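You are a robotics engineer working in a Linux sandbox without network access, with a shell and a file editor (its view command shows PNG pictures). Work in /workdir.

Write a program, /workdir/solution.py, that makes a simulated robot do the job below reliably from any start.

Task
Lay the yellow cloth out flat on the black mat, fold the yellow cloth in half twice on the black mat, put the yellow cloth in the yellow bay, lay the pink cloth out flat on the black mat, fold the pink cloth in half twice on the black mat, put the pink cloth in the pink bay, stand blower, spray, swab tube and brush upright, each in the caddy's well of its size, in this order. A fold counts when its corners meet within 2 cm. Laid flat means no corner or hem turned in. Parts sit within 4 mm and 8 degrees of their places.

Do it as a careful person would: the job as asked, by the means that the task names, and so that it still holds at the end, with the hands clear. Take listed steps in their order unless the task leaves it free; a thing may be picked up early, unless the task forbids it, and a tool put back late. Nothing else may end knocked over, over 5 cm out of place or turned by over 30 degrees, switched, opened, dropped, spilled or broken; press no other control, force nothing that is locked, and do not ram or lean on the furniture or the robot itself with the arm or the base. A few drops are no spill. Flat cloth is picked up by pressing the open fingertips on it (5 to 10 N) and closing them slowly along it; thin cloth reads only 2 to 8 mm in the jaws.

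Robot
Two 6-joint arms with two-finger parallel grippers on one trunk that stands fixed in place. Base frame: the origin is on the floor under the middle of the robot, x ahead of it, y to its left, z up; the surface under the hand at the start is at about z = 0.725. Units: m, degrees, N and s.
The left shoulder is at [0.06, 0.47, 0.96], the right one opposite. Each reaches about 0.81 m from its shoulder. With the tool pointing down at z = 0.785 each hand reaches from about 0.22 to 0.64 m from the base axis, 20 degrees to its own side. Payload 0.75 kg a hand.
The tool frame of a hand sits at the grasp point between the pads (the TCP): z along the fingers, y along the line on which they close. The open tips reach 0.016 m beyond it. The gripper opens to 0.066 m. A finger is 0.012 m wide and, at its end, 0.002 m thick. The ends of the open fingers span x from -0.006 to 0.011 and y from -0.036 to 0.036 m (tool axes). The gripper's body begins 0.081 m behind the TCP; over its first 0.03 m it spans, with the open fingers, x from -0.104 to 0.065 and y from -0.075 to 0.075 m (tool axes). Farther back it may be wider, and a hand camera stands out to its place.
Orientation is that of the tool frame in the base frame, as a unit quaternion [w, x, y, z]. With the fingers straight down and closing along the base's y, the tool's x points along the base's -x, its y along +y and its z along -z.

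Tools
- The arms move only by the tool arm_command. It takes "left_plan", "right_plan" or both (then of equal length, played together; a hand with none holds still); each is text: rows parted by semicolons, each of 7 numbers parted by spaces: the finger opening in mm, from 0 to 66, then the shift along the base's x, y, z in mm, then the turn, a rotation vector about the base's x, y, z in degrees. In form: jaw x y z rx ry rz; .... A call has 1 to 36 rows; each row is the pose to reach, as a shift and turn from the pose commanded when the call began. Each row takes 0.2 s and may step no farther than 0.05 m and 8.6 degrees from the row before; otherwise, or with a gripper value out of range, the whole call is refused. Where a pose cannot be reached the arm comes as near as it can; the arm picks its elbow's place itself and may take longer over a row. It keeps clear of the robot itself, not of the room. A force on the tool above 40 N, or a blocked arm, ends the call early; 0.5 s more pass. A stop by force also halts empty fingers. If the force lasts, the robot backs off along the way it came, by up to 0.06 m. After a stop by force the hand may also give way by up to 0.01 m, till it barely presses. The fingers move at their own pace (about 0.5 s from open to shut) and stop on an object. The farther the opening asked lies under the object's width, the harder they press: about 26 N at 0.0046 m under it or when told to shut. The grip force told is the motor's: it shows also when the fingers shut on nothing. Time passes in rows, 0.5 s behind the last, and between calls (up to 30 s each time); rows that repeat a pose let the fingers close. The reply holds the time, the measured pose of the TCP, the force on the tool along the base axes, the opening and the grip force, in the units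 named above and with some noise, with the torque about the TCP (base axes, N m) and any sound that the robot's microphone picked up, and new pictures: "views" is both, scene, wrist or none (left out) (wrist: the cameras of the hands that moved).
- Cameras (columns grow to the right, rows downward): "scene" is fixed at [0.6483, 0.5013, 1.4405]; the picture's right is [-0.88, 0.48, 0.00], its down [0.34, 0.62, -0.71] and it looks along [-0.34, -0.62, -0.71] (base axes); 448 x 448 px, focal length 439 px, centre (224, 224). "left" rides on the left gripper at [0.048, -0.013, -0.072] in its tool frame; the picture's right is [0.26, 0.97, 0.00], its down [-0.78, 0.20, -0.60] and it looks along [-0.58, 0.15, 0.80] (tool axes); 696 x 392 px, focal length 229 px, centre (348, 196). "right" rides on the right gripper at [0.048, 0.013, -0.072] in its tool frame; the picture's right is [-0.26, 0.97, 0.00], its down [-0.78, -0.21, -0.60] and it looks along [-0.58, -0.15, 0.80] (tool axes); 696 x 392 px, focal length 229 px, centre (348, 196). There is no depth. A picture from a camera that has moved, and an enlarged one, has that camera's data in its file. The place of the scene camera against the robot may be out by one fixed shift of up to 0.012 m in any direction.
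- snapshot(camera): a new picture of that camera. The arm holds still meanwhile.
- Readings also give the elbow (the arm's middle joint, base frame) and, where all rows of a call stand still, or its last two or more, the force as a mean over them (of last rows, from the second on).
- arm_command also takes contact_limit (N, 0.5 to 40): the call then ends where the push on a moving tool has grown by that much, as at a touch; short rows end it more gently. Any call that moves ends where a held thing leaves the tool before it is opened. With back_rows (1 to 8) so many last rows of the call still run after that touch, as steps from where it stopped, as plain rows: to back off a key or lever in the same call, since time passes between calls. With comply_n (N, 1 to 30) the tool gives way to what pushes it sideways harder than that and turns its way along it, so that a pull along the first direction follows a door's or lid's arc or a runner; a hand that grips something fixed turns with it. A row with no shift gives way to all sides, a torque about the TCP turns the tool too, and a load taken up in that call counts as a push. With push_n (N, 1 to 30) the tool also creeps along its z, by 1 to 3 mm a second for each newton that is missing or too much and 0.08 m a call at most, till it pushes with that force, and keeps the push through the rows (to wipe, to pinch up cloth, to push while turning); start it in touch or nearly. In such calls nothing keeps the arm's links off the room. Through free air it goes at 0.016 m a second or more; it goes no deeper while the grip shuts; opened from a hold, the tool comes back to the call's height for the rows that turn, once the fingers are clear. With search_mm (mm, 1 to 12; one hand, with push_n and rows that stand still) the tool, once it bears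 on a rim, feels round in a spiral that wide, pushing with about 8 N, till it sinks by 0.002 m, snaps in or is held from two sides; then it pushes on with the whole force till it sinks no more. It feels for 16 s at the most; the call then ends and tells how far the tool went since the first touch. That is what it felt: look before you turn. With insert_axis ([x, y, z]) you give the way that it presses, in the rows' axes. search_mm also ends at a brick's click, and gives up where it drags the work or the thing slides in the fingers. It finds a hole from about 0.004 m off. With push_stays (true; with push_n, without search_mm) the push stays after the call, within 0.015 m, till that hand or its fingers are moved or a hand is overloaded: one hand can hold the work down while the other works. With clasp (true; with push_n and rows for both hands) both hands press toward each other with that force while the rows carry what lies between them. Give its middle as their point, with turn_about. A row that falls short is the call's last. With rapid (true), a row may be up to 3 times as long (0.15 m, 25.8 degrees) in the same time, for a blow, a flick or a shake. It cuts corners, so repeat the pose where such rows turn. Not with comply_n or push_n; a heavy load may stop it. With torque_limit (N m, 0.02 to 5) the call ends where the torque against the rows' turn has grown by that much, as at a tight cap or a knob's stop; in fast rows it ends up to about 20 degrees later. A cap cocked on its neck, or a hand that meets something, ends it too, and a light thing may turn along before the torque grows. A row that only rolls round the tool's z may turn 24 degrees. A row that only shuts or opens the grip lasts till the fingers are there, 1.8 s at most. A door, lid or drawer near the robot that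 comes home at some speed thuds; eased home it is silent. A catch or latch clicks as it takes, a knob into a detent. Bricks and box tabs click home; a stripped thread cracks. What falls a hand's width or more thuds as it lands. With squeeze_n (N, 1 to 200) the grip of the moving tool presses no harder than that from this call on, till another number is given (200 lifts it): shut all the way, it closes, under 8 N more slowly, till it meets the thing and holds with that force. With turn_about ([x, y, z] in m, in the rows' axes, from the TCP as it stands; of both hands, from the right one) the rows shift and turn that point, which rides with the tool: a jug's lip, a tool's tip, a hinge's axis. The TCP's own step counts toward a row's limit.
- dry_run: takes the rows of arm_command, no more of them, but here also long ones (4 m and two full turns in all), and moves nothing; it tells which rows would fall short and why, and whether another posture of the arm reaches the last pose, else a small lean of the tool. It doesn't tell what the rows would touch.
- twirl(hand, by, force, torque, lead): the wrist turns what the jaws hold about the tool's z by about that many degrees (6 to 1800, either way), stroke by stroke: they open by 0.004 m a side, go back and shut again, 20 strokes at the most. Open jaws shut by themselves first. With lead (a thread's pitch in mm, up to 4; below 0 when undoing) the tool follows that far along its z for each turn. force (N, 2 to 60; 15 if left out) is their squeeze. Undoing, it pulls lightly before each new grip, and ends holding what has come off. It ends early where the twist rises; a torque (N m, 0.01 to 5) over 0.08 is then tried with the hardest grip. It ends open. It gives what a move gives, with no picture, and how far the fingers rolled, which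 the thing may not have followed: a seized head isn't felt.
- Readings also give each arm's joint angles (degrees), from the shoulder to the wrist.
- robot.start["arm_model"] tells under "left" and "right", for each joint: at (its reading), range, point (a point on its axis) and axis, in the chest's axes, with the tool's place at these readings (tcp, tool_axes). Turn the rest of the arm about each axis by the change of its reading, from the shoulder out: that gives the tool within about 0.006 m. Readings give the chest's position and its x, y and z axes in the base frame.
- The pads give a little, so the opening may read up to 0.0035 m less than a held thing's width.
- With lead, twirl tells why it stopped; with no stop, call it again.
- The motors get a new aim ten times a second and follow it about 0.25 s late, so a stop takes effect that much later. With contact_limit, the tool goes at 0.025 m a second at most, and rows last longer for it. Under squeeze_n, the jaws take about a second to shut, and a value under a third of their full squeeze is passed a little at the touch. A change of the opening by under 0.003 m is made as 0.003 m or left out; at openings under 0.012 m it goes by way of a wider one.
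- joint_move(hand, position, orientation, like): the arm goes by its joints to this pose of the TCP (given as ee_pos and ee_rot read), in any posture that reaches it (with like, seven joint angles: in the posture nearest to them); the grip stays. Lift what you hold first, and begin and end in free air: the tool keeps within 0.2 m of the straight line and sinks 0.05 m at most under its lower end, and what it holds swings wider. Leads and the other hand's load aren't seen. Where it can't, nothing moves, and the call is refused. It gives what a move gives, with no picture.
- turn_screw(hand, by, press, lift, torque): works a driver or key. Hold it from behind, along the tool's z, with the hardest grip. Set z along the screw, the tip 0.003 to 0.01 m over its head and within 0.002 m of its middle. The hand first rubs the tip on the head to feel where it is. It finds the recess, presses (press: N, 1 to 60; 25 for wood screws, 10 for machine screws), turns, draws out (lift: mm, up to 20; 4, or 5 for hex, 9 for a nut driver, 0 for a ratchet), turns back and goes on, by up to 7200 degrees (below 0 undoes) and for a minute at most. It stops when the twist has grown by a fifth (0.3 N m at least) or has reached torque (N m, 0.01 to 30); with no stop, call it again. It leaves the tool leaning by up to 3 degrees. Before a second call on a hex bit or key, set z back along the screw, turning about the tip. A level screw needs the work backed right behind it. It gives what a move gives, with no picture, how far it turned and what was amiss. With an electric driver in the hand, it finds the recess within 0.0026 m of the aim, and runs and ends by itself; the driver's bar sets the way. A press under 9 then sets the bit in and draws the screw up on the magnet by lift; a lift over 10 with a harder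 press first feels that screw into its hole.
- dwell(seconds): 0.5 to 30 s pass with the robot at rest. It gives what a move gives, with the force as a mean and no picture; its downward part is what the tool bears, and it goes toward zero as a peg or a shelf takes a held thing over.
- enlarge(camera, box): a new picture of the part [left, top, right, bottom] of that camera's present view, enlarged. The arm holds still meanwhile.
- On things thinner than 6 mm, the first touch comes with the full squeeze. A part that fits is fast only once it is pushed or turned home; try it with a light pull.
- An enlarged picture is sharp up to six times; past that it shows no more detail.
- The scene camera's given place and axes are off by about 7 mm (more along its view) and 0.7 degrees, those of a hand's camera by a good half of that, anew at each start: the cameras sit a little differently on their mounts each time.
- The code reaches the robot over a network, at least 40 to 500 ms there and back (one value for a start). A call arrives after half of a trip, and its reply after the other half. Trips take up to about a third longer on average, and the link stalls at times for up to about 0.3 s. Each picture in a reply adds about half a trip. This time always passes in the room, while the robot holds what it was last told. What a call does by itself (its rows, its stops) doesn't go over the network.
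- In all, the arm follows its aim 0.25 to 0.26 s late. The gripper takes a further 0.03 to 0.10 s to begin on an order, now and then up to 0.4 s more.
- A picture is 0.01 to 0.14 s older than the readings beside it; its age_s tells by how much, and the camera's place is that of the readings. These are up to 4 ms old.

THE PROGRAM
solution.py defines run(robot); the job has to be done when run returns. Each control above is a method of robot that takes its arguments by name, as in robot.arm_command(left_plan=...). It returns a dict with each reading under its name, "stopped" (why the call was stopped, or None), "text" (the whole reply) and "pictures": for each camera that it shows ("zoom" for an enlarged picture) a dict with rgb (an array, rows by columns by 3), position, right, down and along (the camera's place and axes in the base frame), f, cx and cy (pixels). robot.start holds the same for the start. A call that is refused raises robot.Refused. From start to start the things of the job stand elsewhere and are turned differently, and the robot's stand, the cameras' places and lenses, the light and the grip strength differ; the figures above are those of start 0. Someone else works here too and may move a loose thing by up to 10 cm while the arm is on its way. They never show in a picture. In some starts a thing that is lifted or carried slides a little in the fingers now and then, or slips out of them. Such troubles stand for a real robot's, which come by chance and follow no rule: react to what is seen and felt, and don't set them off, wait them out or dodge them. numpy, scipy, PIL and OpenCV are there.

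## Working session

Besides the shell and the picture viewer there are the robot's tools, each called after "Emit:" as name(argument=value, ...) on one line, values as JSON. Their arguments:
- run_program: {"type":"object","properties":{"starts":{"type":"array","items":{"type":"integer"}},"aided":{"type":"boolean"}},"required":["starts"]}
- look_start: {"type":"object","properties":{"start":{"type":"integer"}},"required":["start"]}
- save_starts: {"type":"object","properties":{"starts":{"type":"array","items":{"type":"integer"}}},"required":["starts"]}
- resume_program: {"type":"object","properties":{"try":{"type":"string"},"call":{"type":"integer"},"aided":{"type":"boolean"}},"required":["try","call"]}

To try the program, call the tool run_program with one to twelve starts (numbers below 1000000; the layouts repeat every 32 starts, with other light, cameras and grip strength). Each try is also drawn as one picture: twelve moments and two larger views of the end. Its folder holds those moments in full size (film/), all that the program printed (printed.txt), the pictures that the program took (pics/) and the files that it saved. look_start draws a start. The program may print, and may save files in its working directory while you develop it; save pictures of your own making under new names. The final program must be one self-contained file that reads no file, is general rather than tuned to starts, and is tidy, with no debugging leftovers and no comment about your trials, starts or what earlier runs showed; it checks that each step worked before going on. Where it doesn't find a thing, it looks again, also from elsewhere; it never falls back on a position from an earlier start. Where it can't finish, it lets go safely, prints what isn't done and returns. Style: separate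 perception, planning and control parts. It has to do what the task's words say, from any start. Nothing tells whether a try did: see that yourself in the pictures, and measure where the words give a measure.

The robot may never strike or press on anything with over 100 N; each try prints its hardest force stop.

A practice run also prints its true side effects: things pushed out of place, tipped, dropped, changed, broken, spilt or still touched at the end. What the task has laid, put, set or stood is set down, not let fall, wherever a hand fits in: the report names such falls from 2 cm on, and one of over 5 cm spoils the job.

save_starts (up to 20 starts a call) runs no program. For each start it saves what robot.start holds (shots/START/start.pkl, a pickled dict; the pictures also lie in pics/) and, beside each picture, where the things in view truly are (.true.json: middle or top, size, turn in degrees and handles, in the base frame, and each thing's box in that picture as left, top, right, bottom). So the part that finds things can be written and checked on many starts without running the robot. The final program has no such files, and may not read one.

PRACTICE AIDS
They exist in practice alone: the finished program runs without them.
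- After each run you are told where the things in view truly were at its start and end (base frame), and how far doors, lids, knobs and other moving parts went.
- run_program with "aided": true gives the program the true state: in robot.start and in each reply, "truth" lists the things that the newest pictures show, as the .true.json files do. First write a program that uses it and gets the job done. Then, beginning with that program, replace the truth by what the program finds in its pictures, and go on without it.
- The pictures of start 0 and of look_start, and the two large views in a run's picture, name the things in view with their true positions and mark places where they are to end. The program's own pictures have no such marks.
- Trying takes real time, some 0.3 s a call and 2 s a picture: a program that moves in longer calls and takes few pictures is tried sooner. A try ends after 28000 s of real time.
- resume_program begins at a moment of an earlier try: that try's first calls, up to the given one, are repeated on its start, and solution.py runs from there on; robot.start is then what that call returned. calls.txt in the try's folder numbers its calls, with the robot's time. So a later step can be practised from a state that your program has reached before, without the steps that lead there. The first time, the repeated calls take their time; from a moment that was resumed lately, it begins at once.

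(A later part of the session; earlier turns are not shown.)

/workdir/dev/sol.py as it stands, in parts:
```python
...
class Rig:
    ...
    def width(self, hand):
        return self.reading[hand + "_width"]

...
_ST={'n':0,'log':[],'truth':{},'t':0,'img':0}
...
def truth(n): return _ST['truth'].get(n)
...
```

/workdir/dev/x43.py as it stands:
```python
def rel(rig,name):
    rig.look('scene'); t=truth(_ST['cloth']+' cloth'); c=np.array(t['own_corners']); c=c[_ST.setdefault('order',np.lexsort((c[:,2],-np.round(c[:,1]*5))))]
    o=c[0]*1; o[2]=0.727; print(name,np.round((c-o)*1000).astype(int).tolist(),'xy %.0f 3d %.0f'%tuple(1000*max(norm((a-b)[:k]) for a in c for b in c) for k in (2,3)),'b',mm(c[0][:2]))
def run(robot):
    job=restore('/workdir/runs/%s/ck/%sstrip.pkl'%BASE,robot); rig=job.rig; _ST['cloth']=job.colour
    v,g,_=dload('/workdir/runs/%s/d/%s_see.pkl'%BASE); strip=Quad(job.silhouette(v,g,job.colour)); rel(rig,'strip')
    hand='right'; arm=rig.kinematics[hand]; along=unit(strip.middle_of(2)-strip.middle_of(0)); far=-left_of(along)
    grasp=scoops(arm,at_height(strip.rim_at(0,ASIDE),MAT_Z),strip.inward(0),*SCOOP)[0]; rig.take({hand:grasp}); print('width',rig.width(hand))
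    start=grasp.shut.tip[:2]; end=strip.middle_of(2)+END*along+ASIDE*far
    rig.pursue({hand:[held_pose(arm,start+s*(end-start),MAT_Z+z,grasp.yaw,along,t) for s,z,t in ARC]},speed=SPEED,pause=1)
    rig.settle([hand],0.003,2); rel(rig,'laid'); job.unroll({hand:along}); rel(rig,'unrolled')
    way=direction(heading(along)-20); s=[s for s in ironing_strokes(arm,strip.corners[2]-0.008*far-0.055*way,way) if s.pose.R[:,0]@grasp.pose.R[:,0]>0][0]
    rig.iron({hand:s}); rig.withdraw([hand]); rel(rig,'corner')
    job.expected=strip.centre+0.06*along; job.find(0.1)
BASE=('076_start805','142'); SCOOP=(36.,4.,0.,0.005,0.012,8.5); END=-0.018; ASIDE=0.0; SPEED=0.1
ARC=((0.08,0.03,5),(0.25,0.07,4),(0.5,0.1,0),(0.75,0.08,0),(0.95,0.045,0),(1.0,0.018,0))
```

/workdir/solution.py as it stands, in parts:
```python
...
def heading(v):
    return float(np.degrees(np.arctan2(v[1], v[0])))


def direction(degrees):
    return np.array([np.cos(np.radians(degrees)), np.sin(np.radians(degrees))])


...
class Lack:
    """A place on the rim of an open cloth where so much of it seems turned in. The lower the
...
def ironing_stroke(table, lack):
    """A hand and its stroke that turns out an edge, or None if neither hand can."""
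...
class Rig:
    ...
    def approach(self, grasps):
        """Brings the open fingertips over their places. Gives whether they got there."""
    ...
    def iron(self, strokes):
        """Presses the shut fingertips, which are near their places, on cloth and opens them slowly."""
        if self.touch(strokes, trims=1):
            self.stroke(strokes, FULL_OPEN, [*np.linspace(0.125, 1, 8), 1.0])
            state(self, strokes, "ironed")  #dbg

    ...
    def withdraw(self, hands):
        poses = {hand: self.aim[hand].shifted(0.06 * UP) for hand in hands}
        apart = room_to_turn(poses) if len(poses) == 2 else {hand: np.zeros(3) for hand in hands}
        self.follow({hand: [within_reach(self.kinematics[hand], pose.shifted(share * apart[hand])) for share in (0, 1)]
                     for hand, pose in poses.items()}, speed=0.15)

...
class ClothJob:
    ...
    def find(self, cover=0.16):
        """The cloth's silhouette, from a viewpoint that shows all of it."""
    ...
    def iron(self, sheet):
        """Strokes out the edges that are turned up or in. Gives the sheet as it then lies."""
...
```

```bash
cd /workdir; cat src/d_control.py; cat dev/dbg.py
```

```text
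# --------------------------------------------------------------------------------------
# Control: the arms and the cameras
# --------------------------------------------------------------------------------------
ROW_TIME = 0.2
JOINT_LAG = np.radians([0.12, 0.6, 0.3, 0.0, 0.0, 0.0])
TRIM_LIMIT = np.array([0.025] * 3 + [0.06] * 3)
STIFFNESS = 1400.0
# Fingertips that bear on the table creep outward by this share of the press, and in a slide
# they stay behind by so much along and across the arm.
CREEP = 0.6
SLIDE_LAG = (0.005, 0.012)


class Unfinished(Exception):
    """A step of the job cannot be done."""


class Rig:
    """Moves the hands to calibrated poses. It keeps track of the commanded pose, since the
    robot's rows count from there, and trims away what the soft joints lag behind it."""

    def __init__(self, robot):
        self.robot, self.reading = robot, robot.start
        chest = np.array(robot.start["chest position"])
        self.kinematics = {hand: Kinematics(robot.start["arm_model"][hand], chest) for hand in HANDS}
        self.calibration = Calibration(self.kinematics, robot.start)
        self.commanded = {hand: read_pose(self.reading, hand) for hand in HANDS}
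        self.aim = {hand: self.pose(hand) for hand in HANDS}
        self.trim = {hand: np.zeros(6) for hand in HANDS}
        self.leaning = {hand: np.zeros(6) for hand in HANDS}
        self.adrift = set()
        self.samples = {hand: View(robot.start["pictures"][hand], hand, self.calibration, robot.start) for hand in HANDS}
        self.jaw = {hand: min(1000 * self.reading[hand + "_width"], FULL_OPEN) for hand in HANDS}

    def pose(self, hand):
        """Where the tool truly is."""
        return self.calibration.correction(hand, joint_angles(self.reading, hand)) @ read_pose(self.reading, hand)

    def width(self, hand):
        return self.reading[hand + "_width"]

    def force(self, hand):
        return np.array(self.reading.get(hand + "_mean force", self.reading[hand + "_ft_force"]))

    def outward(self, hand):
        return at_height(direction(radial(self.kinematics[hand], self.aim[hand].p)), 0.0)

    def joints_for(self, hand, pose):
        return self.kinematics[hand].inverse(self.calibration.as_read(hand, pose))[0]

    def command_for(self, hand, pose):
        """The command that leads the pose by what the joints' friction will hold back."""
        arm, read = self.kinematics[hand], self.calibration.as_read(hand, pose)
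        q = arm.inverse(read)[0]
        ahead = arm.forward(q + JOINT_LAG * self.leaning[hand]) @ arm.forward(q).inverse() @ read
        return Pose(ahead.p + self.trim[hand][:3], turn(self.trim[hand][3:]) @ ahead.R)

    def lean_into(self, hand, before, after):
        """Notes which way each joint last moves on the way between two poses."""
        share = max(0.0, 1 - 0.015 / max(norm(after.p - before.p), 0.002 * before.angle_to(after), 1e-6))
        change = self.joints_for(hand, after) - self.joints_for(hand, before.toward(after, share))
        self.leaning[hand] = np.clip(self.leaning[hand] + change / np.radians(0.2), -1, 1)

    def play(self, rows, **options):
        """Sends rows of (commanded pose, opening) for each hand. Gives why it stopped, if it did."""
        count = len(next(iter(rows.values())))
        for first in range(0, count, 36):
            plans = {}
            for hand, part in rows.items():
                origin = self.commanded[hand]
                numbers = [(jaw, *(1000 * (pose.p - origin.p)), *np.degrees(turn_vector(pose.R @ origin.R.T)))
                           for pose, jaw in part[first:first + 36]]
                plans[hand + "_plan"] = "; ".join(" ".join(f"{v:.3f}" for v in row) for row in numbers)
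            self.reading = self.robot.arm_command(**plans, **options)
            short = re.search(r"out of reach\D*(\d+)", self.reading["text"])
            last = first + int(short.group(1)) if short else min(first + 36, count)
            for hand, part in rows.items():
                self.commanded[hand], self.jaw[hand] = part[last - 1]
            if self.reading["stopped"] or short:
                dbg("STOP", self.reading["stopped"], self.reading["text"][:200].split("\ntime")[0])  #dbg
                for hand in rows:
                    self.aim[hand], self.trim[hand] = self.pose(hand), np.zeros(6)
                    if self.reading["stopped"] or hand + " hand out of reach" in self.reading["text"]:
                        self.commanded[hand] = read_pose(self.reading, hand)
                self.adrift |= set(rows) if short else set()
                return self.reading["stopped"] or "out of reach"
        return None

    def follow(self, paths, speed=0.2, jaws=None, pause=0, **options):
        """Takes the hands together through their lists of poses, at `speed` at the most."""
        paths = {hand: path if isinstance(path, list) else [path] for hand, path in paths.items()}
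        jaws = {**self.jaw, **(jaws or {})}
        marks, lengths = {hand: [self.commanded[hand]] for hand in paths}, [0.0]
        for goals in zip(*paths.values()):
            for hand, goal in zip(paths, goals):
                self.lean_into(hand, self.aim[hand], goal)
                self.aim[hand] = goal
            goals = {hand: self.command_for(hand, self.aim[hand]) for hand in paths}
            lengths.append(lengths[-1] + 1e-6 + max(
                max(norm(goal.p - marks[hand][-1].p) / min(speed * ROW_TIME, 0.048), marks[hand][-1].angle_to(goal) / 8.2)
                for hand, goal in goals.items()))
            for hand, goal in goals.items():
                marks[hand].append(goal)
        count = int(np.ceil(lengths[-1]))
        shares = np.interp(np.linspace(0, lengths[-1], count + 1)[1:], lengths, np.arange(len(lengths)))
        legs = np.minimum(shares.astype(int), len(lengths) - 2)
        rows = {hand: [(poses[leg].toward(poses[leg + 1], share - leg), jaws[hand]) for leg, share in zip(legs, shares)]
                + [(poses[-1], jaws[hand])] * pause for hand, poses in marks.items()}
        return self.play(rows, **options)

    def recover(self, hand):
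        """Gives a hand that fell short of a row, or whose wrist has flipped over, a known
        command again, in the posture that the plans assume."""
        if hand not in self.adrift and joint_angles(self.reading, hand)[4] > 0:
            return
        dbg("RECOVER", hand)  #dbg
        self.follow({hand: self.pose(hand).shifted(max(0.0, 0.87 - self.pose(hand).tip[2]) * UP)})
        like = np.insert(np.degrees(self.kinematics[hand].inverse(REST[hand])[0]), 2, 0.0)
        x, y, z, w = Rotation.from_matrix(REST[hand].R).as_quat()
        self.reading = self.robot.joint_move(hand=hand, position=REST[hand].p.tolist(), orientation=[w, x, y, z], like=like.tolist())
        self.commanded[hand], self.aim[hand], self.trim[hand] = read_pose(self.reading, hand), self.pose(hand), np.zeros(6)
        self.adrift.discard(hand)

    def travel(self, goals, over=0.84, **options):
        """Takes empty hands to their goals: up to the height `over`, across by the joints,
        so that no wrist runs into its end, and down."""
        paths = {}
        for hand, goal in goals.items():
            self.recover(hand)
            start, end = (pose.shifted(max(0.0, over - pose.tip[2]) * UP) for pose in (self.aim[hand], goal))
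            paths[hand] = joint_path(self.kinematics[hand], start, end) + [goal]
        for stage in in_turns(paths):
            stop = self.follow(stage, speed=0.24, **options)
            if stop:
                return stop
        return None

    def miss(self, hand):
        """Shift and turn from where the tool is to where it was aimed."""
        pose, aim = self.pose(hand), self.aim[hand]
        return np.concatenate([aim.p - pose.p, turn_vector(aim.R @ pose.R.T)])

    def settle(self, hands, within=0.0015, tries=4, axes=(1, 1, 1)):
        """Trims the command till the tools rest at their aims. Gives whether they do."""
        weights = np.array([*axes, 1, 1, 1], float)
        for _ in range(tries):
            off = [hand for hand in hands if norm(self.miss(hand)[:3] * axes) > within
                   or norm(self.miss(hand)[3:]) > np.radians(1.5)]
            if not off:
                return True
            for hand in off:
                miss = weights * self.miss(hand)
                self.lean_into(hand, self.aim[hand].shifted(-miss[:3]), self.aim[hand])
                self.trim[hand] = np.clip(self.trim[hand] + 0.6 * miss, -TRIM_LIMIT, TRIM_LIMIT)
            if self.follow({hand: self.aim[hand] for hand in off}, pause=1):
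                return False
        return all(norm(self.miss(hand)[:3] * axes) <= within for hand in hands)

    def grip(self, jaws, rows=1, **options):
        """Changes the openings evenly over so many rows; the hands hold still."""
        return self.play({hand: [(self.commanded[hand], self.jaw[hand] + (jaw - self.jaw[hand]) * (k + 1) / rows)
                                 for k in range(rows)] for hand, jaw in jaws.items()}, **options)

    def press(self, forces, deepest=0.014):
        """Lowers the hands, which are just over the surface, till each bears on it with its force."""
        sunk = {hand: 0.0 for hand in forces}
        for _ in range(5):
            steps = {hand: np.clip((force - self.force(hand)[2]) / STIFFNESS, -0.004, deepest - sunk[hand])
                     for hand, force in forces.items()}
            steps = {hand: step for hand, step in steps.items() if abs(step) > 0.001}
            if not steps:
                break
            for hand, step in steps.items():
                sunk[hand] += step
                self.aim[hand] = self.aim[hand].shifted(-step * UP)
            self.play({hand: [(self.commanded[hand].shifted(-step * (UP + CREEP * self.outward(hand))), self.jaw[hand])] * 3
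                       for hand, step in steps.items()})

    def shift(self, shifts, **options):
        return self.follow({hand: self.aim[hand].shifted(shift) for hand, shift in shifts.items()}, **options)

    def rest(self, *hands):
        self.travel({hand: REST[hand] for hand in hands}, over=0.87)

    def approach(self, grasps):
        """Brings the open fingertips over their places. Gives whether they got there."""
        staging = {hand: grasp.pose.shifted(0.06 * UP) for hand, grasp in grasps.items()}
        if len(grasps) == 2:
            apart = room_to_turn(staging)
            staging = {hand: within_reach(self.kinematics[hand], pose.shifted(apart[hand])) for hand, pose in staging.items()}
        idle = {hand: REST[hand] for hand in HANDS if hand not in grasps}
        return not self.travel({**staging, **idle}, over=0.81, jaws={hand: grasp.opening for hand, grasp in grasps.items()})

    def touch(self, grasps, trims=3):
        """Presses the fingertips, which are near their places, on them. Gives whether they got there."""
        if self.follow({hand: [grasp.pose.shifted(height * UP) for height in (0.04, 0.022)] for hand, grasp in grasps.items()},
                       speed=0.1, jaws={hand: grasp.opening for hand, grasp in grasps.items()}, pause=1):
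            return False
        self.settle(grasps, 0.002, trims)
        if self.follow({hand: grasp.pose.shifted(0.002 * UP) for hand, grasp in grasps.items()}, speed=0.05, pause=2):
            return False
        self.press({hand: grasp.force for hand, grasp in grasps.items()})
        state(self, grasps, "pressed")  #dbg
        return True

    def slide_lead(self, hand, drift):
        """How far the command must lead fingertips that are to slide by `drift`."""
        way, outward = at_height(drift, 0.0) / max(norm(drift[:2]), 0.003), self.outward(hand)
        along = (way @ outward) * outward
        return SLIDE_LAG[0] * along + SLIDE_LAG[1] * (way - along)

    def stroke(self, grasps, opening, shares):
        """Slides the fingertips along the surface to another opening, by these shares of the way."""
        leads = {hand: self.slide_lead(hand, grasp.drift) for hand, grasp in grasps.items()}
        stop = self.play({hand: [(self.commanded[hand].shifted(share * grasp.drift + min(1.0, 3 * share) * leads[hand]),
                                  grasp.opening + share * (opening - grasp.opening)) for share in shares]
                          for hand, grasp in grasps.items()})
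        if not stop:
            self.aim.update({hand: self.aim[hand].shifted(grasp.drift) for hand, grasp in grasps.items()})
        return stop

    def iron(self, strokes):
        """Presses the shut fingertips, which are near their places, on cloth and opens them slowly."""
        if self.touch(strokes, trims=1):
            self.stroke(strokes, FULL_OPEN, [*np.linspace(0.125, 1, 8), 1.0])
            state(self, strokes, "ironed")  #dbg

    def take(self, grasps):
        """Presses the open fingertips on cloth and shuts them slowly. Gives the hands that hold it."""
        if not (self.approach(grasps) and self.touch(grasps)):
            return []
        if self.stroke(grasps, 0.0, (0.18, 0.36, 0.54, 0.7, 1.0, 1.0)):
            self.grip({hand: 0.0 for hand in grasps})
        dbg("closing error", {h: (mm(self.pose(h).tip - g.shut.tip), mm(g.drift)) for h, g in grasps.items()})  #dbg
        state(self, grasps, "shut")  #dbg
        return self.holding(grasps)

    def holding(self, hands):
        return [hand for hand in hands if self.width(hand) > 0.0008]

    def pursue(self, paths, **options):
        """Follows paths with cloth in the hands, also when it stirs in the fingers."""
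        for _ in range(3):
            stop = self.follow(paths, **options)
            if not stop or "left" not in stop.replace("left hand", ""):
                break
            hand, path = next(iter(paths.items()))
            passed = np.argmin([norm(pose.p - self.aim[hand].p) for pose in path])
            paths = {hand: path[min(passed + 1, len(path) - 1):] for hand, path in paths.items()}
        return stop

    def let_go(self, hands, opening=36.0):
        """Opens the hands and takes them up and apart."""
        self.grip({hand: max(opening, self.jaw[hand]) for hand in hands})
        self.withdraw(hands)

    def withdraw(self, hands):
        poses = {hand: self.aim[hand].shifted(0.06 * UP) for hand in hands}
        apart = room_to_turn(poses) if len(poses) == 2 else {hand: np.zeros(3) for hand in hands}
        self.follow({hand: [within_reach(self.kinematics[hand], pose.shifted(share * apart[hand])) for share in (0, 1)]
                     for hand, pose in poses.items()}, speed=0.15)

    def look(self, camera, box=None):
        """A new view of a camera, or of the part `box` of its picture, enlarged."""
        if box is None:
            picture = self.robot.snapshot(camera=camera)["pictures"][camera]
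        else:
            picture = self.robot.enlarge(camera=camera, box=[int(v) for v in box])["pictures"]["zoom"]
        return View(picture, camera, self.calibration, self.reading)

    def face(self, hand, centre, cover, heights):
        """Has a hand's camera look down on a square of the table, with the other hand out of the way."""
        steps = np.linspace(-cover, cover, 7)
        points = np.array([at_height(centre + np.array(offset), MAT_Z) for offset in itertools.product(steps, steps)])
        pose = viewing_pose(self.kinematics[hand], self.samples[hand], points, heights)
        self.travel({**REST, hand: pose}, over=0.87, jaws={hand: FULL_OPEN}, pause=2)

    def survey(self, hand, centre, cover, margin, heights=(0.48, 0.42, 0.36, 0.30)):
        """An enlarged view of a square of the table, and a plan of it with a margin."""
        self.face(hand, centre, cover, heights)
        grid = Grid(centre - cover - margin, centre + cover + margin, 0.001)
        return self.look_at(hand, grid.points(MAT_Z)[::10, ::10].reshape(-1, 3)), grid

    def look_at(self, hand, points):
        """An enlarged view of the part of a hand's picture that shows these points."""
        sample = self.samples[hand]
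        pixels = sample.project(points, self.pose(hand) @ self.calibration.camera_in_tool(hand))[0]
        size = np.array(sample.rgb.shape[1::-1])
        low = np.clip(pixels.min(axis=0), 0, size - 40)
        return self.look(hand, [*low, *np.clip(pixels.max(axis=0), low + 40, size)])
import pickle, time, os, traceback
np.set_printoptions(precision=4,suppress=True,linewidth=200)
_ST={'n':0,'log':[],'truth':{},'t':0,'img':0}
def dbg(*a):
    with open('dbg.txt','a') as f: print(f"[{_ST['n']} {_ST['t']:.0f}s]",*a,file=f)
def dimg(name,im):
    _ST['img']+=1
    os.makedirs('d',exist_ok=True); cv2.imwrite(f"d/{_ST['n']:03d}_{name}.png",im[...,::-1] if im.ndim==3 else im)
def dsave(name,obj):
    os.makedirs('d',exist_ok=True); pickle.dump(obj,open(f"d/{_ST['n']:03d}_{name}.pkl",'wb'))
def _truth(r):
    T=r.get('truth')
    if isinstance(T,dict): T=T.get('things',[])
    for t in T or []: _ST['truth'][t['name']]=t
def truth(n): return _ST['truth'].get(n)
class Tap:
    def __init__(s,robot): s._r=robot; s.start=robot.start; s.Refused=robot.Refused; _truth(robot.start)
    def __getattr__(s,n):
        f=getattr(s._r,n)
        def g(**k):
            t=time.time()
            try: r=f(**k)
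            except Exception as e:
                _ST['n']+=1; dbg('REFUSED',n,e); raise
            _ST['n']+=1; _ST['t']=r.get('time',_ST['t']); _truth(r)
            _ST['log'].append((_ST['n'],n,k,{a:b for a,b in r.items() if a!='pictures'},time.time()-t))
            return r
        return g
def checkpoint(obj,name=''):
    """state for resume_program"""
    rig=obj.rig if hasattr(obj,'rig') else obj
    robot=rig.robot; rig.robot=None
    os.makedirs('ck',exist_ok=True); pickle.dump((obj,_ST['n'],_ST['truth']),open(f"ck/{_ST['n']:03d}{name}.pkl",'wb')); rig.robot=robot
class _U(pickle.Unpickler):
    def find_class(s,m,n):
        if n in globals() and isinstance(globals()[n],type) and not m.startswith(('numpy','scipy','builtins')): return globals()[n]
        return super().find_class(m,n)
def dload(f): return _U(open(f,'rb')).load()
def restore(f,robot):
    obj,_ST['n'],T=dload(f); _ST['truth'].update(T); rig=obj.rig if hasattr(obj,'rig') else obj
    rig.robot=robot
    return obj
def wrap_run(f):
    def run(robot):
        import sys,types
        m=sys.modules.get(Pose.__module__)
        if m is None or getattr(m,'Pose',None) is not Pose:
            m=types.ModuleType(Pose.__module__); m.__dict__.update(globals()); sys.modules[Pose.__module__]=m
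        t=time.time()
        try: f(Tap(robot))
        except Exception:
            dbg(traceback.format_exc()); raise
        finally:
            dbg('real time %.0f cpu %.0f'%(time.time()-t,time.process_time())); pickle.dump(_ST['log'],open('log.pkl','wb'))
    return run
def mm(v): return np.round(np.array(v,float)*1000,1).tolist()
def state(rig,hs,name): dbg(name,{h:(np.round(rig.pose(h).tip*1000).astype(int).tolist(),rig.force(h).round(1).tolist(),mm(rig.width(h))) for h in hs})
def true_corners(rig,colour=None):
    t=truth((colour or _ST.get('cloth','yellow'))+' cloth'); m=truth('black mat')
    if not t or not m: return None
    c=np.array(t['own_corners']); x,y,a=rig.calibration.values['mat','place']
    c[:,:2]=(c[:,:2]-m['top'][:2])@about_z(np.degrees(a))[:2,:2].T+[x,y]; return c
def spread_of(colour):
    t=truth(colour+' cloth')
    if t:
        c=np.array(t['own_corners']); c=c[np.argsort(c[:,2])]; dbg('REL',np.round((c-c[0])[1:]*1000).astype(int).tolist(),'max %.0f'%(1000*max(norm(a-b) for a in c for b in c)),t['centre'],t['top_z'])
def report(job,S):
    t=truth(job.colour+' cloth'); _ST['tc']=true_corners(job.rig,job.colour)
    dbg('see',job.colour,'area %.2f'%(S.area/CLOTH_SIDE**2),*(('open',t['lies_open'],'top',t['top_z']) if t else ()))
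    if t and S.area<0.58*CLOTH_SIDE**2:
        c=np.array(t['own_corners']); D=sorted((norm(c[i]-c[j]),i,j) for i in range(4) for j in range(i))
        if D[5][0]<0.06: spread_of(job.colour)
        elif D[1][0]<0.05: dbg('PAIRS',[np.round((c[i]-c[j])*np.sign(c[i][2]-c[j][2])*1000).astype(int).tolist() for _,i,j in D[:2]])
    dsave('see',(S.view,S.grid,dict(_ST['truth'])))
def draw(S,view,name,marks=(),dots=()):
    g=Grid(S.centre-0.2,S.centre+0.2,0.001); im,k=g.sample(view,view.rgb,CLOTH_Z); im[~k]//=3; im=im.copy()
    P=lambda p: tuple(int(round(v)) for v in g.cells(p)[::-1])
    for c in S.corners:
        cv2.putText(im,f'{c.angle:.0f}/{c.crookedness*1000:.1f}',P(c.point-0.016*c.inward+[0.004,-0.025]),0,0.42,(0,200,255),1)
    if _ST.get('tc') is not None:
        for i,c in enumerate(_ST['tc']): cv2.circle(im,P(c),4,(0,255,0),2)
    for a,b in marks: cv2.line(im,P(a),P(b),(255,0,0),3)
    for p in dots: cv2.circle(im,P(p),3,(255,255,255),-1)
    dimg(name,im)
def show(S,name,grasps,handles=None):
    draw(S,S.view,name,[g.fingertips for g in grasps.values()],[h.point for h in (handles or {}).values()])
    if grasps: dbg(name,{h:'yaw %.0f lean %.0f'%(wrap(g.yaw),np.degrees(np.arccos(-g.pose.R[2,2]))) for h,g in grasps.items()})
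def variant():
    m=re.search(r'start(\d+)',os.getcwd()); return int(m.group(1))
def runno(): return int(os.getcwd().split('/')[-1][:3])
ITEM_NAMES={'blower':'air blower','spray':'screen spray','swab tube':'swab tube','brush':'dusting brush'}
def item_truth(item):
    t=truth(ITEM_NAMES[item.name]); c=truth('cleaning caddy')
    if not t or not c: return None
    a=c['yaw']+90; d=about_z(-a)@(np.array(t['centre'])-c['centre'])+[-item.well_x,-0.026-WELL_ROW,0]
    return 'true',mm(d[:2]),'foot',mm(t['foot_top_z'][0]),'tilt',t['tilt']
def item_error(rig,item,pose,well=None):
    t=truth(ITEM_NAMES[item.name]); c=truth('cleaning caddy')
    if not t or not c: return None
    if well is not None: return item_truth(item)
    C=rig.calibration.place('caddy'); p=C.apply(about_z(-c['yaw']-90)@(np.array(t['centre'])-c['centre'])+[0,-0.026,0])
    return np.round(1000*(pose.p-p)[:2]).astype(int).tolist()
def outlined(view,item,pose,well=None):
    im=np.clip(view.rgb*1.4,0,255).astype(np.uint8).copy()
    if pose is not None:
        for p in view.project(pose.apply(Figure(view,item,pose).edges()[0]))[0]: cv2.circle(im,tuple(int(round(v)) for v in np.clip(p,-1e4,1e4)),1,(255,255,0),-1)
    if well is not None:
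        for r in (item.bore,item.bore+WELL_RIM):
            for a in range(0,360,10): cv2.circle(im,tuple(int(round(v)) for v in view.project(at_height(well+r*direction(a),CADDY_TOP))[0]),1,(255,0,255),-1)
    return im
def offsets(job,q,name=''):
    c=true_corners(job.rig,job.colour); out=[]
    if c is None: return
    for i,p in enumerate(c):
        k=int(np.argmin(np.linalg.norm(q.corners-p[:2],axis=1))); sx=[1,-1,-1,1][k]; sy=[1,1,-1,-1][k]
        out.append((k,i,'%s%d(%3d,%3d,%2d)'%(['nr','fr','fl','nl'][k],i,1000*sx*(p[0]-q.corners[k][0]),1000*sy*(p[1]-q.corners[k][1]),1000*(p[2]-.728))))
    dbg('OFF',name,' '.join(o[2] for o in sorted(out)),np.round(q.lengths*1000).astype(int))
def peek(rig,name,hand='right',at=None):
    v=rig.look_at(hand,(rig.pose(hand).tip if at is None else at)+np.array(list(itertools.product((-.035,.035),(-.04,.04),(0,)))))
    dsave(name,v); dimg(name,cv2.resize(np.clip(v.rgb*1.5,0,255).astype(np.uint8),(400,int(400*v.rgb.shape[0]/v.rgb.shape[1])),interpolation=cv2.INTER_AREA))
```

```bash
cd /workdir; cat src/b_perception2.py; cat dev/x42.py dev/build.py dev/ed.py; cat src/e_job.py
```

```text
# --------------------------------------------------------------------------------------
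# Perception: the cloths
# --------------------------------------------------------------------------------------
@dataclass
class Corner:
    """A convex point of a silhouette, with the directions in which its two edges leave it."""

    point: np.ndarray
    ahead: np.ndarray
    behind: np.ndarray
    crookedness: float
    index: int

    @property
    def inward(self):
        return unit(self.ahead + self.behind)

    @property
    def angle(self):
        return float(np.degrees(np.arccos(np.clip(self.ahead @ self.behind, -1, 1))))


def fit_line(points):
    """Middle, direction (from the first point to the last) and scatter of points on a line."""
    middle = points.mean(axis=0)
    _, spread, axes = np.linalg.svd(points - middle, full_matrices=False)
    return middle, axes[0] * np.sign(axes[0] @ (points[-1] - points[0])), spread[1] / np.sqrt(len(points))


def crossing(a, along_a, b, along_b):
    return a + along_a * np.linalg.lstsq(np.stack([along_a, -along_b], axis=1), b - a, rcond=None)[0][0]


class Silhouette:
    """The shape of a cloth seen from above. Its rim runs anticlockwise, a point each mm."""

    def __init__(self, grid, mask, known):
        self.grid, self.mask = grid, mask
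        cells = max(cv2.findContours(mask.astype(np.uint8), cv2.RETR_EXTERNAL, cv2.CHAIN_APPROX_NONE)[0], key=len)[:, 0, ::-1]
        unknown = cv2.dilate(np.pad(~known, 1, constant_values=True).astype(np.uint8), np.ones((7, 7), np.uint8))[1:-1, 1:-1]
        self.hidden = float(unknown[cells[:, 0], cells[:, 1]].sum() * grid.step)
        rim = ndimage.gaussian_filter1d(grid.places(cells), 1.5, axis=0, mode="wrap")
        if np.sum(rim[:, 0] * np.roll(rim[:, 1], -1) - rim[:, 1] * np.roll(rim[:, 0], -1)) < 0:
            rim = rim[::-1]
        run = np.concatenate([[0], np.cumsum(np.linalg.norm(np.diff(rim, axis=0), axis=1))])
        self.rim = np.stack([np.interp(np.arange(0, run[-1], 0.001), run, rim[:, k]) for k in (0, 1)], axis=1)
        self.area = float(mask.sum() * grid.step ** 2)
        self.centre = grid.places(np.argwhere(mask).mean(axis=0))
        self.corners = self.find_corners()

    def stretch(self, first, last):
        """The rim's points from one index to another, in that order."""
        return self.rim[np.arange(first, last, 1 if last > first else -1) % len(self.rim)]

    def find_corners(self, arm=22):
        ahead, behind = np.roll(self.rim, -arm, axis=0) - self.rim, self.rim - np.roll(self.rim, arm, axis=0)
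        bend = np.arctan2(behind[:, 0] * ahead[:, 1] - behind[:, 1] * ahead[:, 0], (behind * ahead).sum(axis=1))
        peaks = (bend == ndimage.maximum_filter1d(bend, 2 * arm + 1, mode="wrap")) & (bend > np.radians(24))
        corners = []
        for index in np.flatnonzero(peaks):
            (a, ahead, off_a), (b, behind, off_b) = (fit_line(self.stretch(index + 5 * way, index + 40 * way)) for way in (1, -1))
            point = crossing(a, ahead, b, behind)
            blunt = norm(point - self.rim[index])
            corners.append(Corner(point if blunt < 0.005 else self.rim[index], ahead, behind,
                                  max(off_a, off_b, 0.2 * blunt), int(index)))
        return corners

    def inward(self, index, arm=25):
        """The direction into the cloth at a point of the rim."""
        return left_of(unit(self.rim[(index + arm) % len(self.rim)] - self.rim[index - arm]))

    def covers(self, places):
        cells = np.moveaxis(self.grid.cells(places), -1, 0)
        return ndimage.map_coordinates(self.mask.astype(np.uint8), cells.reshape(2, -1), order=0).reshape(cells.shape[1:]) > 0

    def section(self, place, along, reach):
        """From where to where the cloth lies on a line through `place`, within `reach` of it."""
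        steps = np.arange(-reach, reach, 0.001)
        runs, count = ndimage.label(self.covers(place + steps[:, None] * along))
        if not count:
            return 0.0, 0.0
        run = steps[runs == runs[np.where(runs > 0, np.abs(steps), np.inf).argmin()]]
        return float(run[0]), float(run[-1])

    def extent(self, along):
        return float((self.rim @ along).min()), float((self.rim @ along).max())


def over_caddy(caddy, places, margin):
    """Whether places lie within a margin round the caddy, whose frame is given."""
    local = (np.asarray(places)[..., :2] - caddy.p[:2]) @ caddy.R[:2, :2]
    return np.all((local > CADDY_BOX[0] - margin) & (local < CADDY_BOX[1] + margin), axis=-1)


def largest_patch(mask):
    mask = ndimage.binary_fill_holes(cv2.morphologyEx(mask.astype(np.uint8), cv2.MORPH_OPEN, np.ones((3, 3), np.uint8)))
    patches, count = ndimage.label(mask)
    return patches == 1 + np.bincount(patches.ravel(), minlength=2)[1:].argmax()


def cloth_silhouette(view, colour, grid, z=CLOTH_Z, barred=False):
    """The largest patch of the colour outside the barred cells, or None."""
    strength, known = grid.sample(view, colour_strength(view.rgb, colour), z)
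    allowed = known & ~np.asarray(barred)
    core = largest_patch((strength > 0.12) & allowed)
    if core.sum() * grid.step ** 2 < 0.003:
        return None
    distance = ndimage.distance_transform_edt(~core) * grid.step
    around = np.median(np.clip(strength[(distance > 0.005) & (distance < 0.015)], -0.12, 0.05))
    mask = (strength > (np.median(strength[core]) + around) / 2) & allowed & (distance < 0.02)
    return Silhouette(grid, largest_patch(mask), known)


class Quad:
    """The four straight sides that fit a silhouette best. The corners run near right, far
    right, far left, near left; side k leads from corner k to the next."""

    def __init__(self, shape):
        self.shape = shape
        box = cv2.boxPoints(cv2.minAreaRect((1000 * shape.rim).astype(np.float32))).astype(float) / 1000
        box = box[np.argsort([wrap(heading(corner - box.mean(axis=0))) for corner in box])]
        sides = [self.fit_side(start, end) for start, end in zip(box, np.roll(box, -1, axis=0))]
        self.corners = np.array([crossing(*sides[k - 1], *sides[k]) for k in range(4)])
        self.centre = self.corners.mean(axis=0)
        self.sides = np.roll(self.corners, -1, axis=0) - self.corners
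        self.lengths = np.linalg.norm(self.sides, axis=1)
        depth = np.min([(shape.rim - corner) @ left_of(unit(side)) for corner, side in zip(self.corners, self.sides)], axis=0)
        from_corners = np.linalg.norm(shape.rim - self.corners[:, None], axis=2)
        self.dent, self.bulge = float(depth[from_corners.min(axis=0) > 0.03].max(initial=0.0)), float(-depth.min())
        self.blunts = from_corners.min(axis=1)
        self.blunt = float(self.blunts.max())
        self.skew = abs(norm(self.corners[2] - self.corners[0]) - norm(self.corners[3] - self.corners[1]))

    def fit_side(self, start, end):
        along = unit(end - start)
        run, depth = (self.shape.rim - start) @ along, (self.shape.rim - start) @ left_of(along)
        near = (run > 0.015) & (run < norm(end - start) - 0.015) & (depth < 0.035)
        if near.sum() < 10:
            return start, along
        line = np.array([0.0, np.median(depth[near])])
        for _ in range(8):
            line = np.polyfit(run[near], depth[near], 1, w=1 / np.hypot(0.002, depth[near] - np.polyval(line, run[near])))
        return start + line[1] * left_of(along), unit(along + line[0] * left_of(along))

    def middle_of(self, side):
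        return self.corners[side] + self.sides[side] / 2

    def rim_at(self, side, onward=0.0):
        """The point of the true rim by the middle of a side, or so far on from it."""
        inside = self.middle_of(side) + onward * unit(self.sides[side]) + 0.02 * self.inward(side)
        return inside + self.shape.section(inside, self.inward(side), 0.04)[0] * self.inward(side)

    def inward(self, side):
        return left_of(unit(self.sides[side]))

    def margin_on(self, frame, size):
        """How far the cloth keeps inside a rectangle of that size round a frame."""
        return float((size / 2 - np.abs((self.shape.rim - frame.p[:2]) @ frame.R[:2, :2])).min())


def is_neat_strip(strip):
    """Whether a cloth that is folded once has its corners together, going by its outline."""
    return (np.all(np.abs(strip.lengths - CLOTH_SIDE * np.array([0.5, 1, 0.5, 1]) - 0.003) < [0.008, 0.012, 0.008, 0.012])
            and strip.blunt < 0.013 and max(strip.dent, strip.bulge) < 0.009)


@dataclass
class Lack:
    """A place on the rim of an open cloth where so much of it seems turned in. The lower the
    rank, the surer it is that this side, and not the opposite one, is at fault."""

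    point: np.ndarray
    outward: np.ndarray
    depth: float
    rank: int


def find_lacks(sheet):
    """Where a nearly open cloth falls short of its full square: blunt corners, and both ends
    of each line across it that is too short."""
    shape, lacks = sheet.shape, []
    for corner, blunt in zip(sheet.corners, sheet.blunts):
        index = int(np.linalg.norm(shape.rim - corner, axis=1).argmin())
        lacks.append(Lack(shape.rim[index], -shape.inward(index, 8), 1.5 * blunt, 0))
    for side, rank in enumerate((2, 1, 2, 3)):
        inward, opposite = sheet.inward(side), (side + 2) % 4
        runs, depths = ((shape.rim - sheet.corners[side]) @ way for way in (unit(sheet.sides[side]), inward))
        for run in np.linspace(0.017, sheet.lengths[side] - 0.017, 9):
            line = np.flatnonzero(np.abs(runs - run) < 0.004)
            if len(line):
                first, last = line[depths[line].argmin()], line[depths[line].argmax()]
                dent_opposite = max(0.0, (shape.rim[last] - sheet.corners[opposite]) @ sheet.inward(opposite))
                depth = CLOTH_SIDE - (depths[last] - depths[first]) - dent_opposite
                lacks.append(Lack(shape.rim[first], -inward, depth, 0 if depths[first] > 0.005 else rank))
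    return lacks
def run(robot):
    rig=Rig(robot); calibrate(rig); ClothJob.MOVES=30
    find=ClothJob.find
    def timed(s,*a):
        if _ST['t']>LIMIT: raise Unfinished('time')
        return find(s,*a)
    ClothJob.find=timed
    for colour in ('yellow','pink'):
        try: ClothJob(rig,colour).do()
        except Unfinished as e: dbg('UNFINISHED',e); break
LIMIT=580
"""build.py [exp file]: dev build keeps #dbg lines; 'final' strips them"""
import sys,glob,re
src=''.join(open(f).read() for f in sorted(glob.glob('/workdir/src/*.py')))
mode=sys.argv[1] if len(sys.argv)>1 else 'dev'
if mode=='final':
    out='\n'.join(l for l in src.split('\n') if not l.rstrip().endswith('#dbg'))
    open('/workdir/solution.py','w').write(out)
else:
    out=src+'\n\n'+open('/workdir/dev/dbg.py').read()
    open('/workdir/dev/sol.py','w').write(out)
    if mode=='lib': sys.exit()
    if mode!='dev': out+='\n\n'+open(mode).read()
    out+='\n\nrun=wrap_run(run)\n'
    open('/workdir/solution.py','w').write(out)
P='/workdir/src/c_planning2.py'; C='/workdir/src/d_control.py'; J='/workdir/src/e_job2.py'; B='/workdir/src/b_perception2.py'; A='/workdir/src/a_geometry.py'
def sub(f,a,b,n=1):
    s=open(f).read(); assert s.count(a)>=1,(f,a); open(f,'w').write(s.replace(a,b,n))
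def cut(f,a,b,new=''):
    s=open(f).read(); i=s.index(a); j=s.index(b,i); open(f,'w').write(s[:i]+new+s[j:])


# --------------------------------------------------------------------------------------
# The job: finding one's bearings
# --------------------------------------------------------------------------------------
LEAST_CONTRAST = {"mat": 0.13, "caddy": 0.065}


def rough_places(views):
    """Places of the mat and the caddy, from as many of the views as it takes, or None."""
    found = {}
    for view in views:
        for thing, least in LEAST_CONTRAST.items():
            contrast, place = search_place(view, thing)
            dbg(thing, contrast, place)  #dbg
            if contrast > found.get(thing, (least,))[0]:
                found[thing] = (contrast, place)
        if len(found) == 2:
            return {thing: place for thing, (_, place) in found.items()}
    return None


def views_of_table(rig):
    """A view of the scene camera, then views of the right hand's from one place after another."""
    yield rig.look("scene")
    for spot in [(0.55, -0.25), (0.42, -0.2), (0.5, -0.05), (0.45, -0.4), (0.3, -0.25)]:
        pose = within_reach(rig.kinematics["right"], Pose(at_height(spot, 1.06), tool_axes(10, 15)))
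        rig.follow({"right": pose}, jaws={"right": 0}, pause=1)
        yield rig.look("right")


def tour(rig, hand, target):
    """Views of a place from many poses of a hand."""
    views = []
    for pose in calibration_poses(rig.kinematics[hand], target):
        rig.follow({hand: pose}, jaws={hand: 0}, pause=1)
        views.append(rig.look(hand))
    rig.follow({hand: REST[hand]})
    return views


def calibrate(rig):
    """Fits both arms' errors and the places of mat and caddy to pictures from many poses."""
    rig.follow(REST, pause=1)
    places = rough_places(views_of_table(rig))
    for attempt in range(3):
        if places is None:
            break
        views = {hand: tour(rig, hand, (1 - share) * places["mat"][:2] + share * places["caddy"][:2])
                 for hand, share in (("right", 0.35), ("left", -0.15))}
        if fit_calibration(rig.calibration, views, places["mat"]):
            rig.aim.update({hand: rig.pose(hand) for hand in HANDS})
            return
        rig.calibration.forget()
        places = rough_places(itertools.islice(views_of_table(rig), 1 + 2 * attempt, None))
    raise Unfinished("the mat and the caddy were not both found")
```

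```bash
cd /workdir; python3 - <<'E'
s=open('dev/x43.py').read()
i=s.index("    way=direction(heading(along)-20)"); j=s.index("    job.expected=")
s=s[:i]+'''    job.expected=strip.centre+0.06*along; job.find(0.1)
    for k,off,swing in CORNERS:
        way=direction(heading(along)+swing); plan=ironing_stroke(job.table,Lack(strip.corners[k]+off*far,way,0.03,0))
        if plan is None: print('no stroke',k); continue
        h,s=plan
        if rig.approach({h:s}): rig.iron({h:s})
        rig.withdraw([h]); rel(rig,'corner %d %s'%(k,h))
'''+s[j:]
s=s.replace("END=-0.018","CORNERS=((2,-0.012,-10),); END=-0.035")
open('dev/x43.py','w').write(s)
E
python3 dev/build.py dev/x43.py; tail -22 solution.py; cat dev/crop.py; cat dev/mont.py
```

```text
    o=c[0]*1; o[2]=0.727; print(name,np.round((c-o)*1000).astype(int).tolist(),'xy %.0f 3d %.0f'%tuple(1000*max(norm((a-b)[:k]) for a in c for b in c) for k in (2,3)),'b',mm(c[0][:2]))
def run(robot):
    job=restore('/workdir/runs/%s/ck/%sstrip.pkl'%BASE,robot); rig=job.rig; _ST['cloth']=job.colour
    v,g,_=dload('/workdir/runs/%s/d/%s_see.pkl'%BASE); strip=Quad(job.silhouette(v,g,job.colour)); rel(rig,'strip')
    hand='right'; arm=rig.kinematics[hand]; along=unit(strip.middle_of(2)-strip.middle_of(0)); far=-left_of(along)
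    grasp=scoops(arm,at_height(strip.rim_at(0,ASIDE),MAT_Z),strip.inward(0),*SCOOP)[0]; rig.take({hand:grasp}); print('width',rig.width(hand))
    start=grasp.shut.tip[:2]; end=strip.middle_of(2)+END*along+ASIDE*far
    rig.pursue({hand:[held_pose(arm,start+s*(end-start),MAT_Z+z,grasp.yaw,along,t) for s,z,t in ARC]},speed=SPEED,pause=1)
    rig.settle([hand],0.003,2); rel(rig,'laid'); job.unroll({hand:along}); rel(rig,'unrolled')
    job.expected=strip.centre+0.06*along; job.find(0.1)
    for k,off,swing in CORNERS:
        way=direction(heading(along)+swing); plan=ironing_stroke(job.table,Lack(strip.corners[k]+off*far,way,0.03,0))
        if plan is None: print('no stroke',k); continue
        h,s=plan
        if rig.approach({h:s}): rig.iron({h:s})
        rig.withdraw([h]); rel(rig,'corner %d %s'%(k,h))
    job.expected=strip.centre+0.06*along; job.find(0.1)
BASE=('076_start805','142'); SCOOP=(36.,4.,0.,0.005,0.012,8.5); CORNERS=((2,-0.012,-10),); END=-0.035; ASIDE=0.0; SPEED=0.1
ARC=((0.08,0.03,5),(0.25,0.07,4),(0.5,0.1,0),(0.75,0.08,0),(0.95,0.045,0),(1.0,0.018,0))


run=wrap_run(run)
"""crop.py mm_per_px cols pkl... : rectified crops around the cloth"""
import sys,glob; sys.path.insert(0,'/workdir/dev')
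from sol import *
step=float(sys.argv[1]); cols=int(sys.argv[2]); ims=[]; half=float(os.environ.get('HALF',0.15))
for a in sys.argv[3:]:
  for f in sorted(glob.glob('/workdir/runs/'+a+'*.pkl')):
    z,g,T=dload(f)[:3]; best=None
    for col in ('yellow','pink'):
        S=cloth_silhouette(z,col,g)
        if S and (best is None or norm(S.centre-(g.low+g.high)/2)<norm(best.centre-(g.low+g.high)/2)): best=S; colour=col
    G=Grid(best.centre-half,best.centre+half,step/1000); im,k=G.sample(z,z.rgb,CLOTH_Z); n=int(2000*half/step)-1
    im=np.clip(im*(200/np.percentile(im.max(2)[G.sample(z,colour_strength(z.rgb,colour),CLOTH_Z)[0]>0.2],80)),0,255).astype(np.uint8)
    t=T.get(colour+' cloth')
    if t:
        c=np.array(t['own_corners']); x,y,a=z.calibration.values['mat','place']; c[:,:2]=(c[:,:2]-T['black mat']['top'][:2])@about_z(np.degrees(a))[:2,:2].T+[x,y]
        for p in c: u=G.cells(p)[::-1].round().astype(int); cv2.circle(im,tuple(map(int,u)),3,(0,255,0),1); cv2.putText(im,'%d'%round(1000*p[2]-727),tuple(map(int,u+[-14,-4])),0,0.4,(0,255,255),1)
    cv2.putText(im,f.split('_start')[1].replace('/d/',' ')[:-4]+(' %.2f'%t['lies_open'] if t else ''),(2,12),0,0.45,(0,255,255),1); ims.append(im[:n,:n])
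while len(ims)%cols: ims.append(ims[0]*0)
cv2.imwrite('/workdir/view/a.png',np.vstack([np.hstack(ims[i:i+cols]) for i in range(0,len(ims),cols)])[...,::-1])
"""mont.py size cols RUN:n,n,... : the planning picture at those calls"""
import cv2,glob,numpy as np,sys
H=int(sys.argv[1]); cols=int(sys.argv[2]); ims=[]
for a in sys.argv[3:]:
    r,ns=a.split(':')
    for n in ns.split(','):
        for f in sorted(glob.glob(f'/workdir/runs/{r.replace("_","_start")}/d/{int(n):03d}_*.png'))[-1:]:
            im=cv2.imread(f); im=np.clip(im*1.3,0,255).astype(np.uint8); m=min(im.shape[:2]); im=cv2.resize(im[:m,:m],(H,H),interpolation=cv2.INTER_AREA)
            cv2.putText(im,r[-3:]+' '+f.split('/')[-1][:-4],(2,11),0,0.45,(255,255,0),1); ims.append(im)
while len(ims)%cols: ims.append(np.zeros((H,H,3),np.uint8))
cv2.imwrite('/workdir/view/a.png',np.vstack([np.hstack(ims[i:i+cols]) for i in range(0,len(ims),cols)]))
```

Emit:
resume_program(try="076_start805", call=142, aided=true)

```text
start 805: the program ran to its end; ended at 284 s after 37 calls; force stops 0; side effects: none; picture: runs/078_start805/film.png
truly, at the start (base frame, m): yellow cloth middle [0.483, 0.14, 0.74], its own corners [[0.381, 0.099, 0.726], [0.451, 0.147, 0.726], [0.557, 0.076, 0.727], [0.478, 0.23, 0.727]], 29% lying open; black mat top [0.45, -0.1, 0.727], turned -90.0 degrees; yellow bay top [0.396, -0.37, 0.729], turned -90.0 degrees; pink cloth middle [0.42, 0.264, 0.741], its own corners [[0.429, 0.337, 0.726], [0.504, 0.282, 0.726], [0.403, 0.32, 0.729], [0.329, 0.294, 0.726]], 27% lying open; pink bay top [0.564, -0.37, 0.729], turned -90.0 degrees; air blower middle [0.338, -0.562, 0.777], turned -101.0 degrees; screen spray middle [0.69, -0.55, 0.777], turned -172.0 degrees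; swab tube middle [0.425, -0.583, 0.764], turned -47.0 degrees; dusting brush middle [0.569, -0.572, 0.769], turned -64.0 degrees
truly, at the end (base frame, m): yellow cloth middle [0.403, -0.037, 0.734], its own corners [[0.475, -0.05, 0.735], [0.441, 0.039, 0.732], [0.461, 0.041, 0.734], [0.457, 0.043, 0.728]], 31% lying open; black mat top [0.45, -0.1, 0.727], turned -90.0 degrees; yellow bay top [0.396, -0.37, 0.729], turned -90.0 degrees; pink cloth middle [0.42, 0.264, 0.741], its own corners [[0.429, 0.337, 0.726], [0.504, 0.282, 0.726], [0.403, 0.32, 0.729], [0.329, 0.294, 0.726]], 27% lying open; pink bay top [0.564, -0.37, 0.729], turned -90.0 degrees; air blower middle [0.338, -0.562, 0.777], turned -101.0 degrees; screen spray middle [0.69, -0.55, 0.777], turned -172.0 degrees; swab tube middle [0.425, -0.583, 0.764], turned -47.0 degrees; dusting brush middle [0.569, -0.572, 0.769], turned -64.0 degrees; array drive middle [0.365, 0.473, 0.783], turned -90.0 degrees; array drive middle [0.365, 0.501, 0.783], turned -90.0 degrees; array drive middle [0.365, 0.529, 0.783], turned -90.0 degrees; array drive middle [0.365, 0.557, 0.783], turned -90.0 degrees; memory module middle [0.484, 0.459, 0.748], turned -90.0 degrees; drive rack middle [0.365, 0.515, 0.74], turned -90.0 degrees; controller card middle [0.518, 0.538, 0.76], turned -90.0 degrees
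strip [[0, 0, 1], [5, -2, 9], [0, -253, 5], [1, -253, 16]] xy 253 3d 253 b [452.0, 46.0]
width 0.0093
laid [[0, 0, 1], [6, -2, 8], [21, -97, 4], [-8, -15, 33]] xy 99 3d 99 b [452.0, 41.0]
unrolled [[0, 0, 1], [5, -2, 8], [18, -96, 8], [-14, -8, 6]] xy 98 3d 98 b [456.0, 39.0]
corner 2 left [[0, 0, 1], [4, -2, 7], [18, -93, 8], [-16, -4, 5]] xy 95 3d 95 b [457.0, 43.0]
```

```bash
cd /workdir; ls runs/078_start805/d runs/077_start805/d; HALF=0.1 python3 dev/crop.py 0.5 3 076_start805/d/142_see 078_start805/d/*_see; cat runs/078_start805/dbg.txt | cut -c1-200
```

```text
runs/078_start805/d:
165_see.pkl
179_see.pkl
[148 240s] pressed {'right': ([405, -194, 729], [-0.2, -0.2, 9.7], 35.7)}
[149 242s] closing error {'right': ([0.3, -2.5, 2.4], [-0.2, 12.0, -1.3])}
[149 242s] shut {'right': ([406, -185, 729], [-3.3, -6.6, 12.4], 9.3)}
[153 248s] unroll ['right']
[160 256s] pressed {'right': ([399, -16, 731], [-1.4, 0.5, 7.0], 7.5)}
[161 259s] ironed {'right': ([401, 13, 733], [-3.1, -7.4, 7.9], 66.0)}
[165 263s] see yellow area 0.32 open 0.32 top 0.763
[165 263s] PAIRS [[5, -2, 7], [-14, -8, 5]]
[174 276s] pressed {'left': ([440, 0, 731], [-2.4, 3.2, 5.0], 8.4)}
[175 279s] ironed {'left': ([443, 30, 732], [2.3, -6.8, 4.9], 66.0)}
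[179 284s] see yellow area 0.32 open 0.31 top 0.763
[179 284s] PAIRS [[4, -2, 6], [-16, -4, 4]]
[179 284s] real time 119 cpu 2ls: cannot access 'runs/077_start805/d': No such file or directory
```

View /workdir/view/a.png

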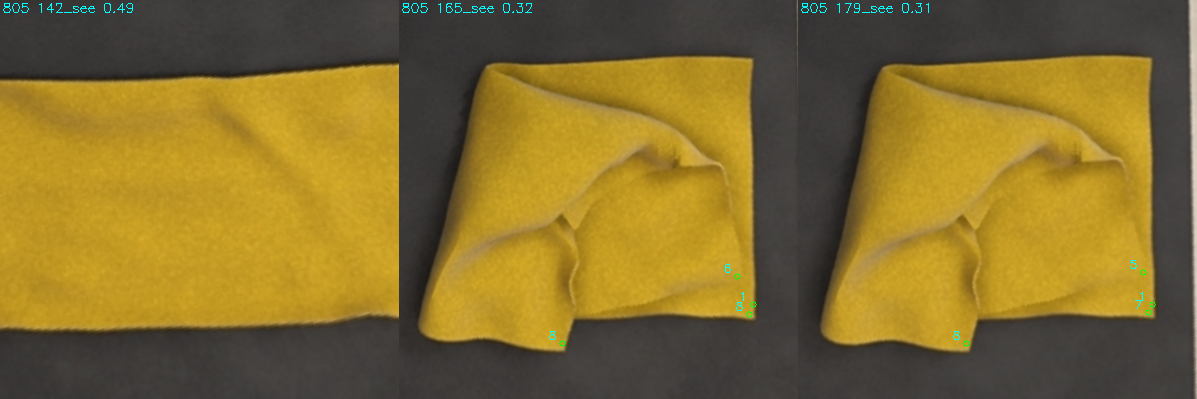

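```bash
cd /workdir; cat > dev/par.py <<'E'
"""par.py xN.py 'A=..; B=..' : build with extra parameter line"""
import sys,subprocess
open('/workdir/dev/_x.py','w').write(open('/workdir/dev/'+sys.argv[1]).read()+'\n'+sys.argv[2]+'\n')
subprocess.run(['python3','/workdir/dev/build.py','/workdir/dev/_x.py'])
E
python3 - <<'E'
s=open('/workdir/dev/x43.py').read()
s=s.replace("; print('width',rig.width(hand))","").replace("rel(rig,'laid');","print('width',rig.width(hand));").replace("; rel(rig,'strip')","; rel(rig,'strip') if 0 else 0")
s=s.replace("c=c[_ST.setdefault('order',np.lexsort((c[:,2],-np.round(c[:,1]*5))))]","c=c[_ST['order']]").replace("    hand='right';","    c=np.array(truth(job.colour+' cloth')['own_corners']); _ST['order']=np.lexsort((c[:,2],-np.round(c[:,1]*5)))\n    hand='right';")
open('/workdir/dev/x43.py','w').write(s)
E
python3 dev/par.py x43.py 'SCOOP=(33.,7.5,0.,0.005,0.014,8.5); END=-0.025'
```

```text
(no output)
```

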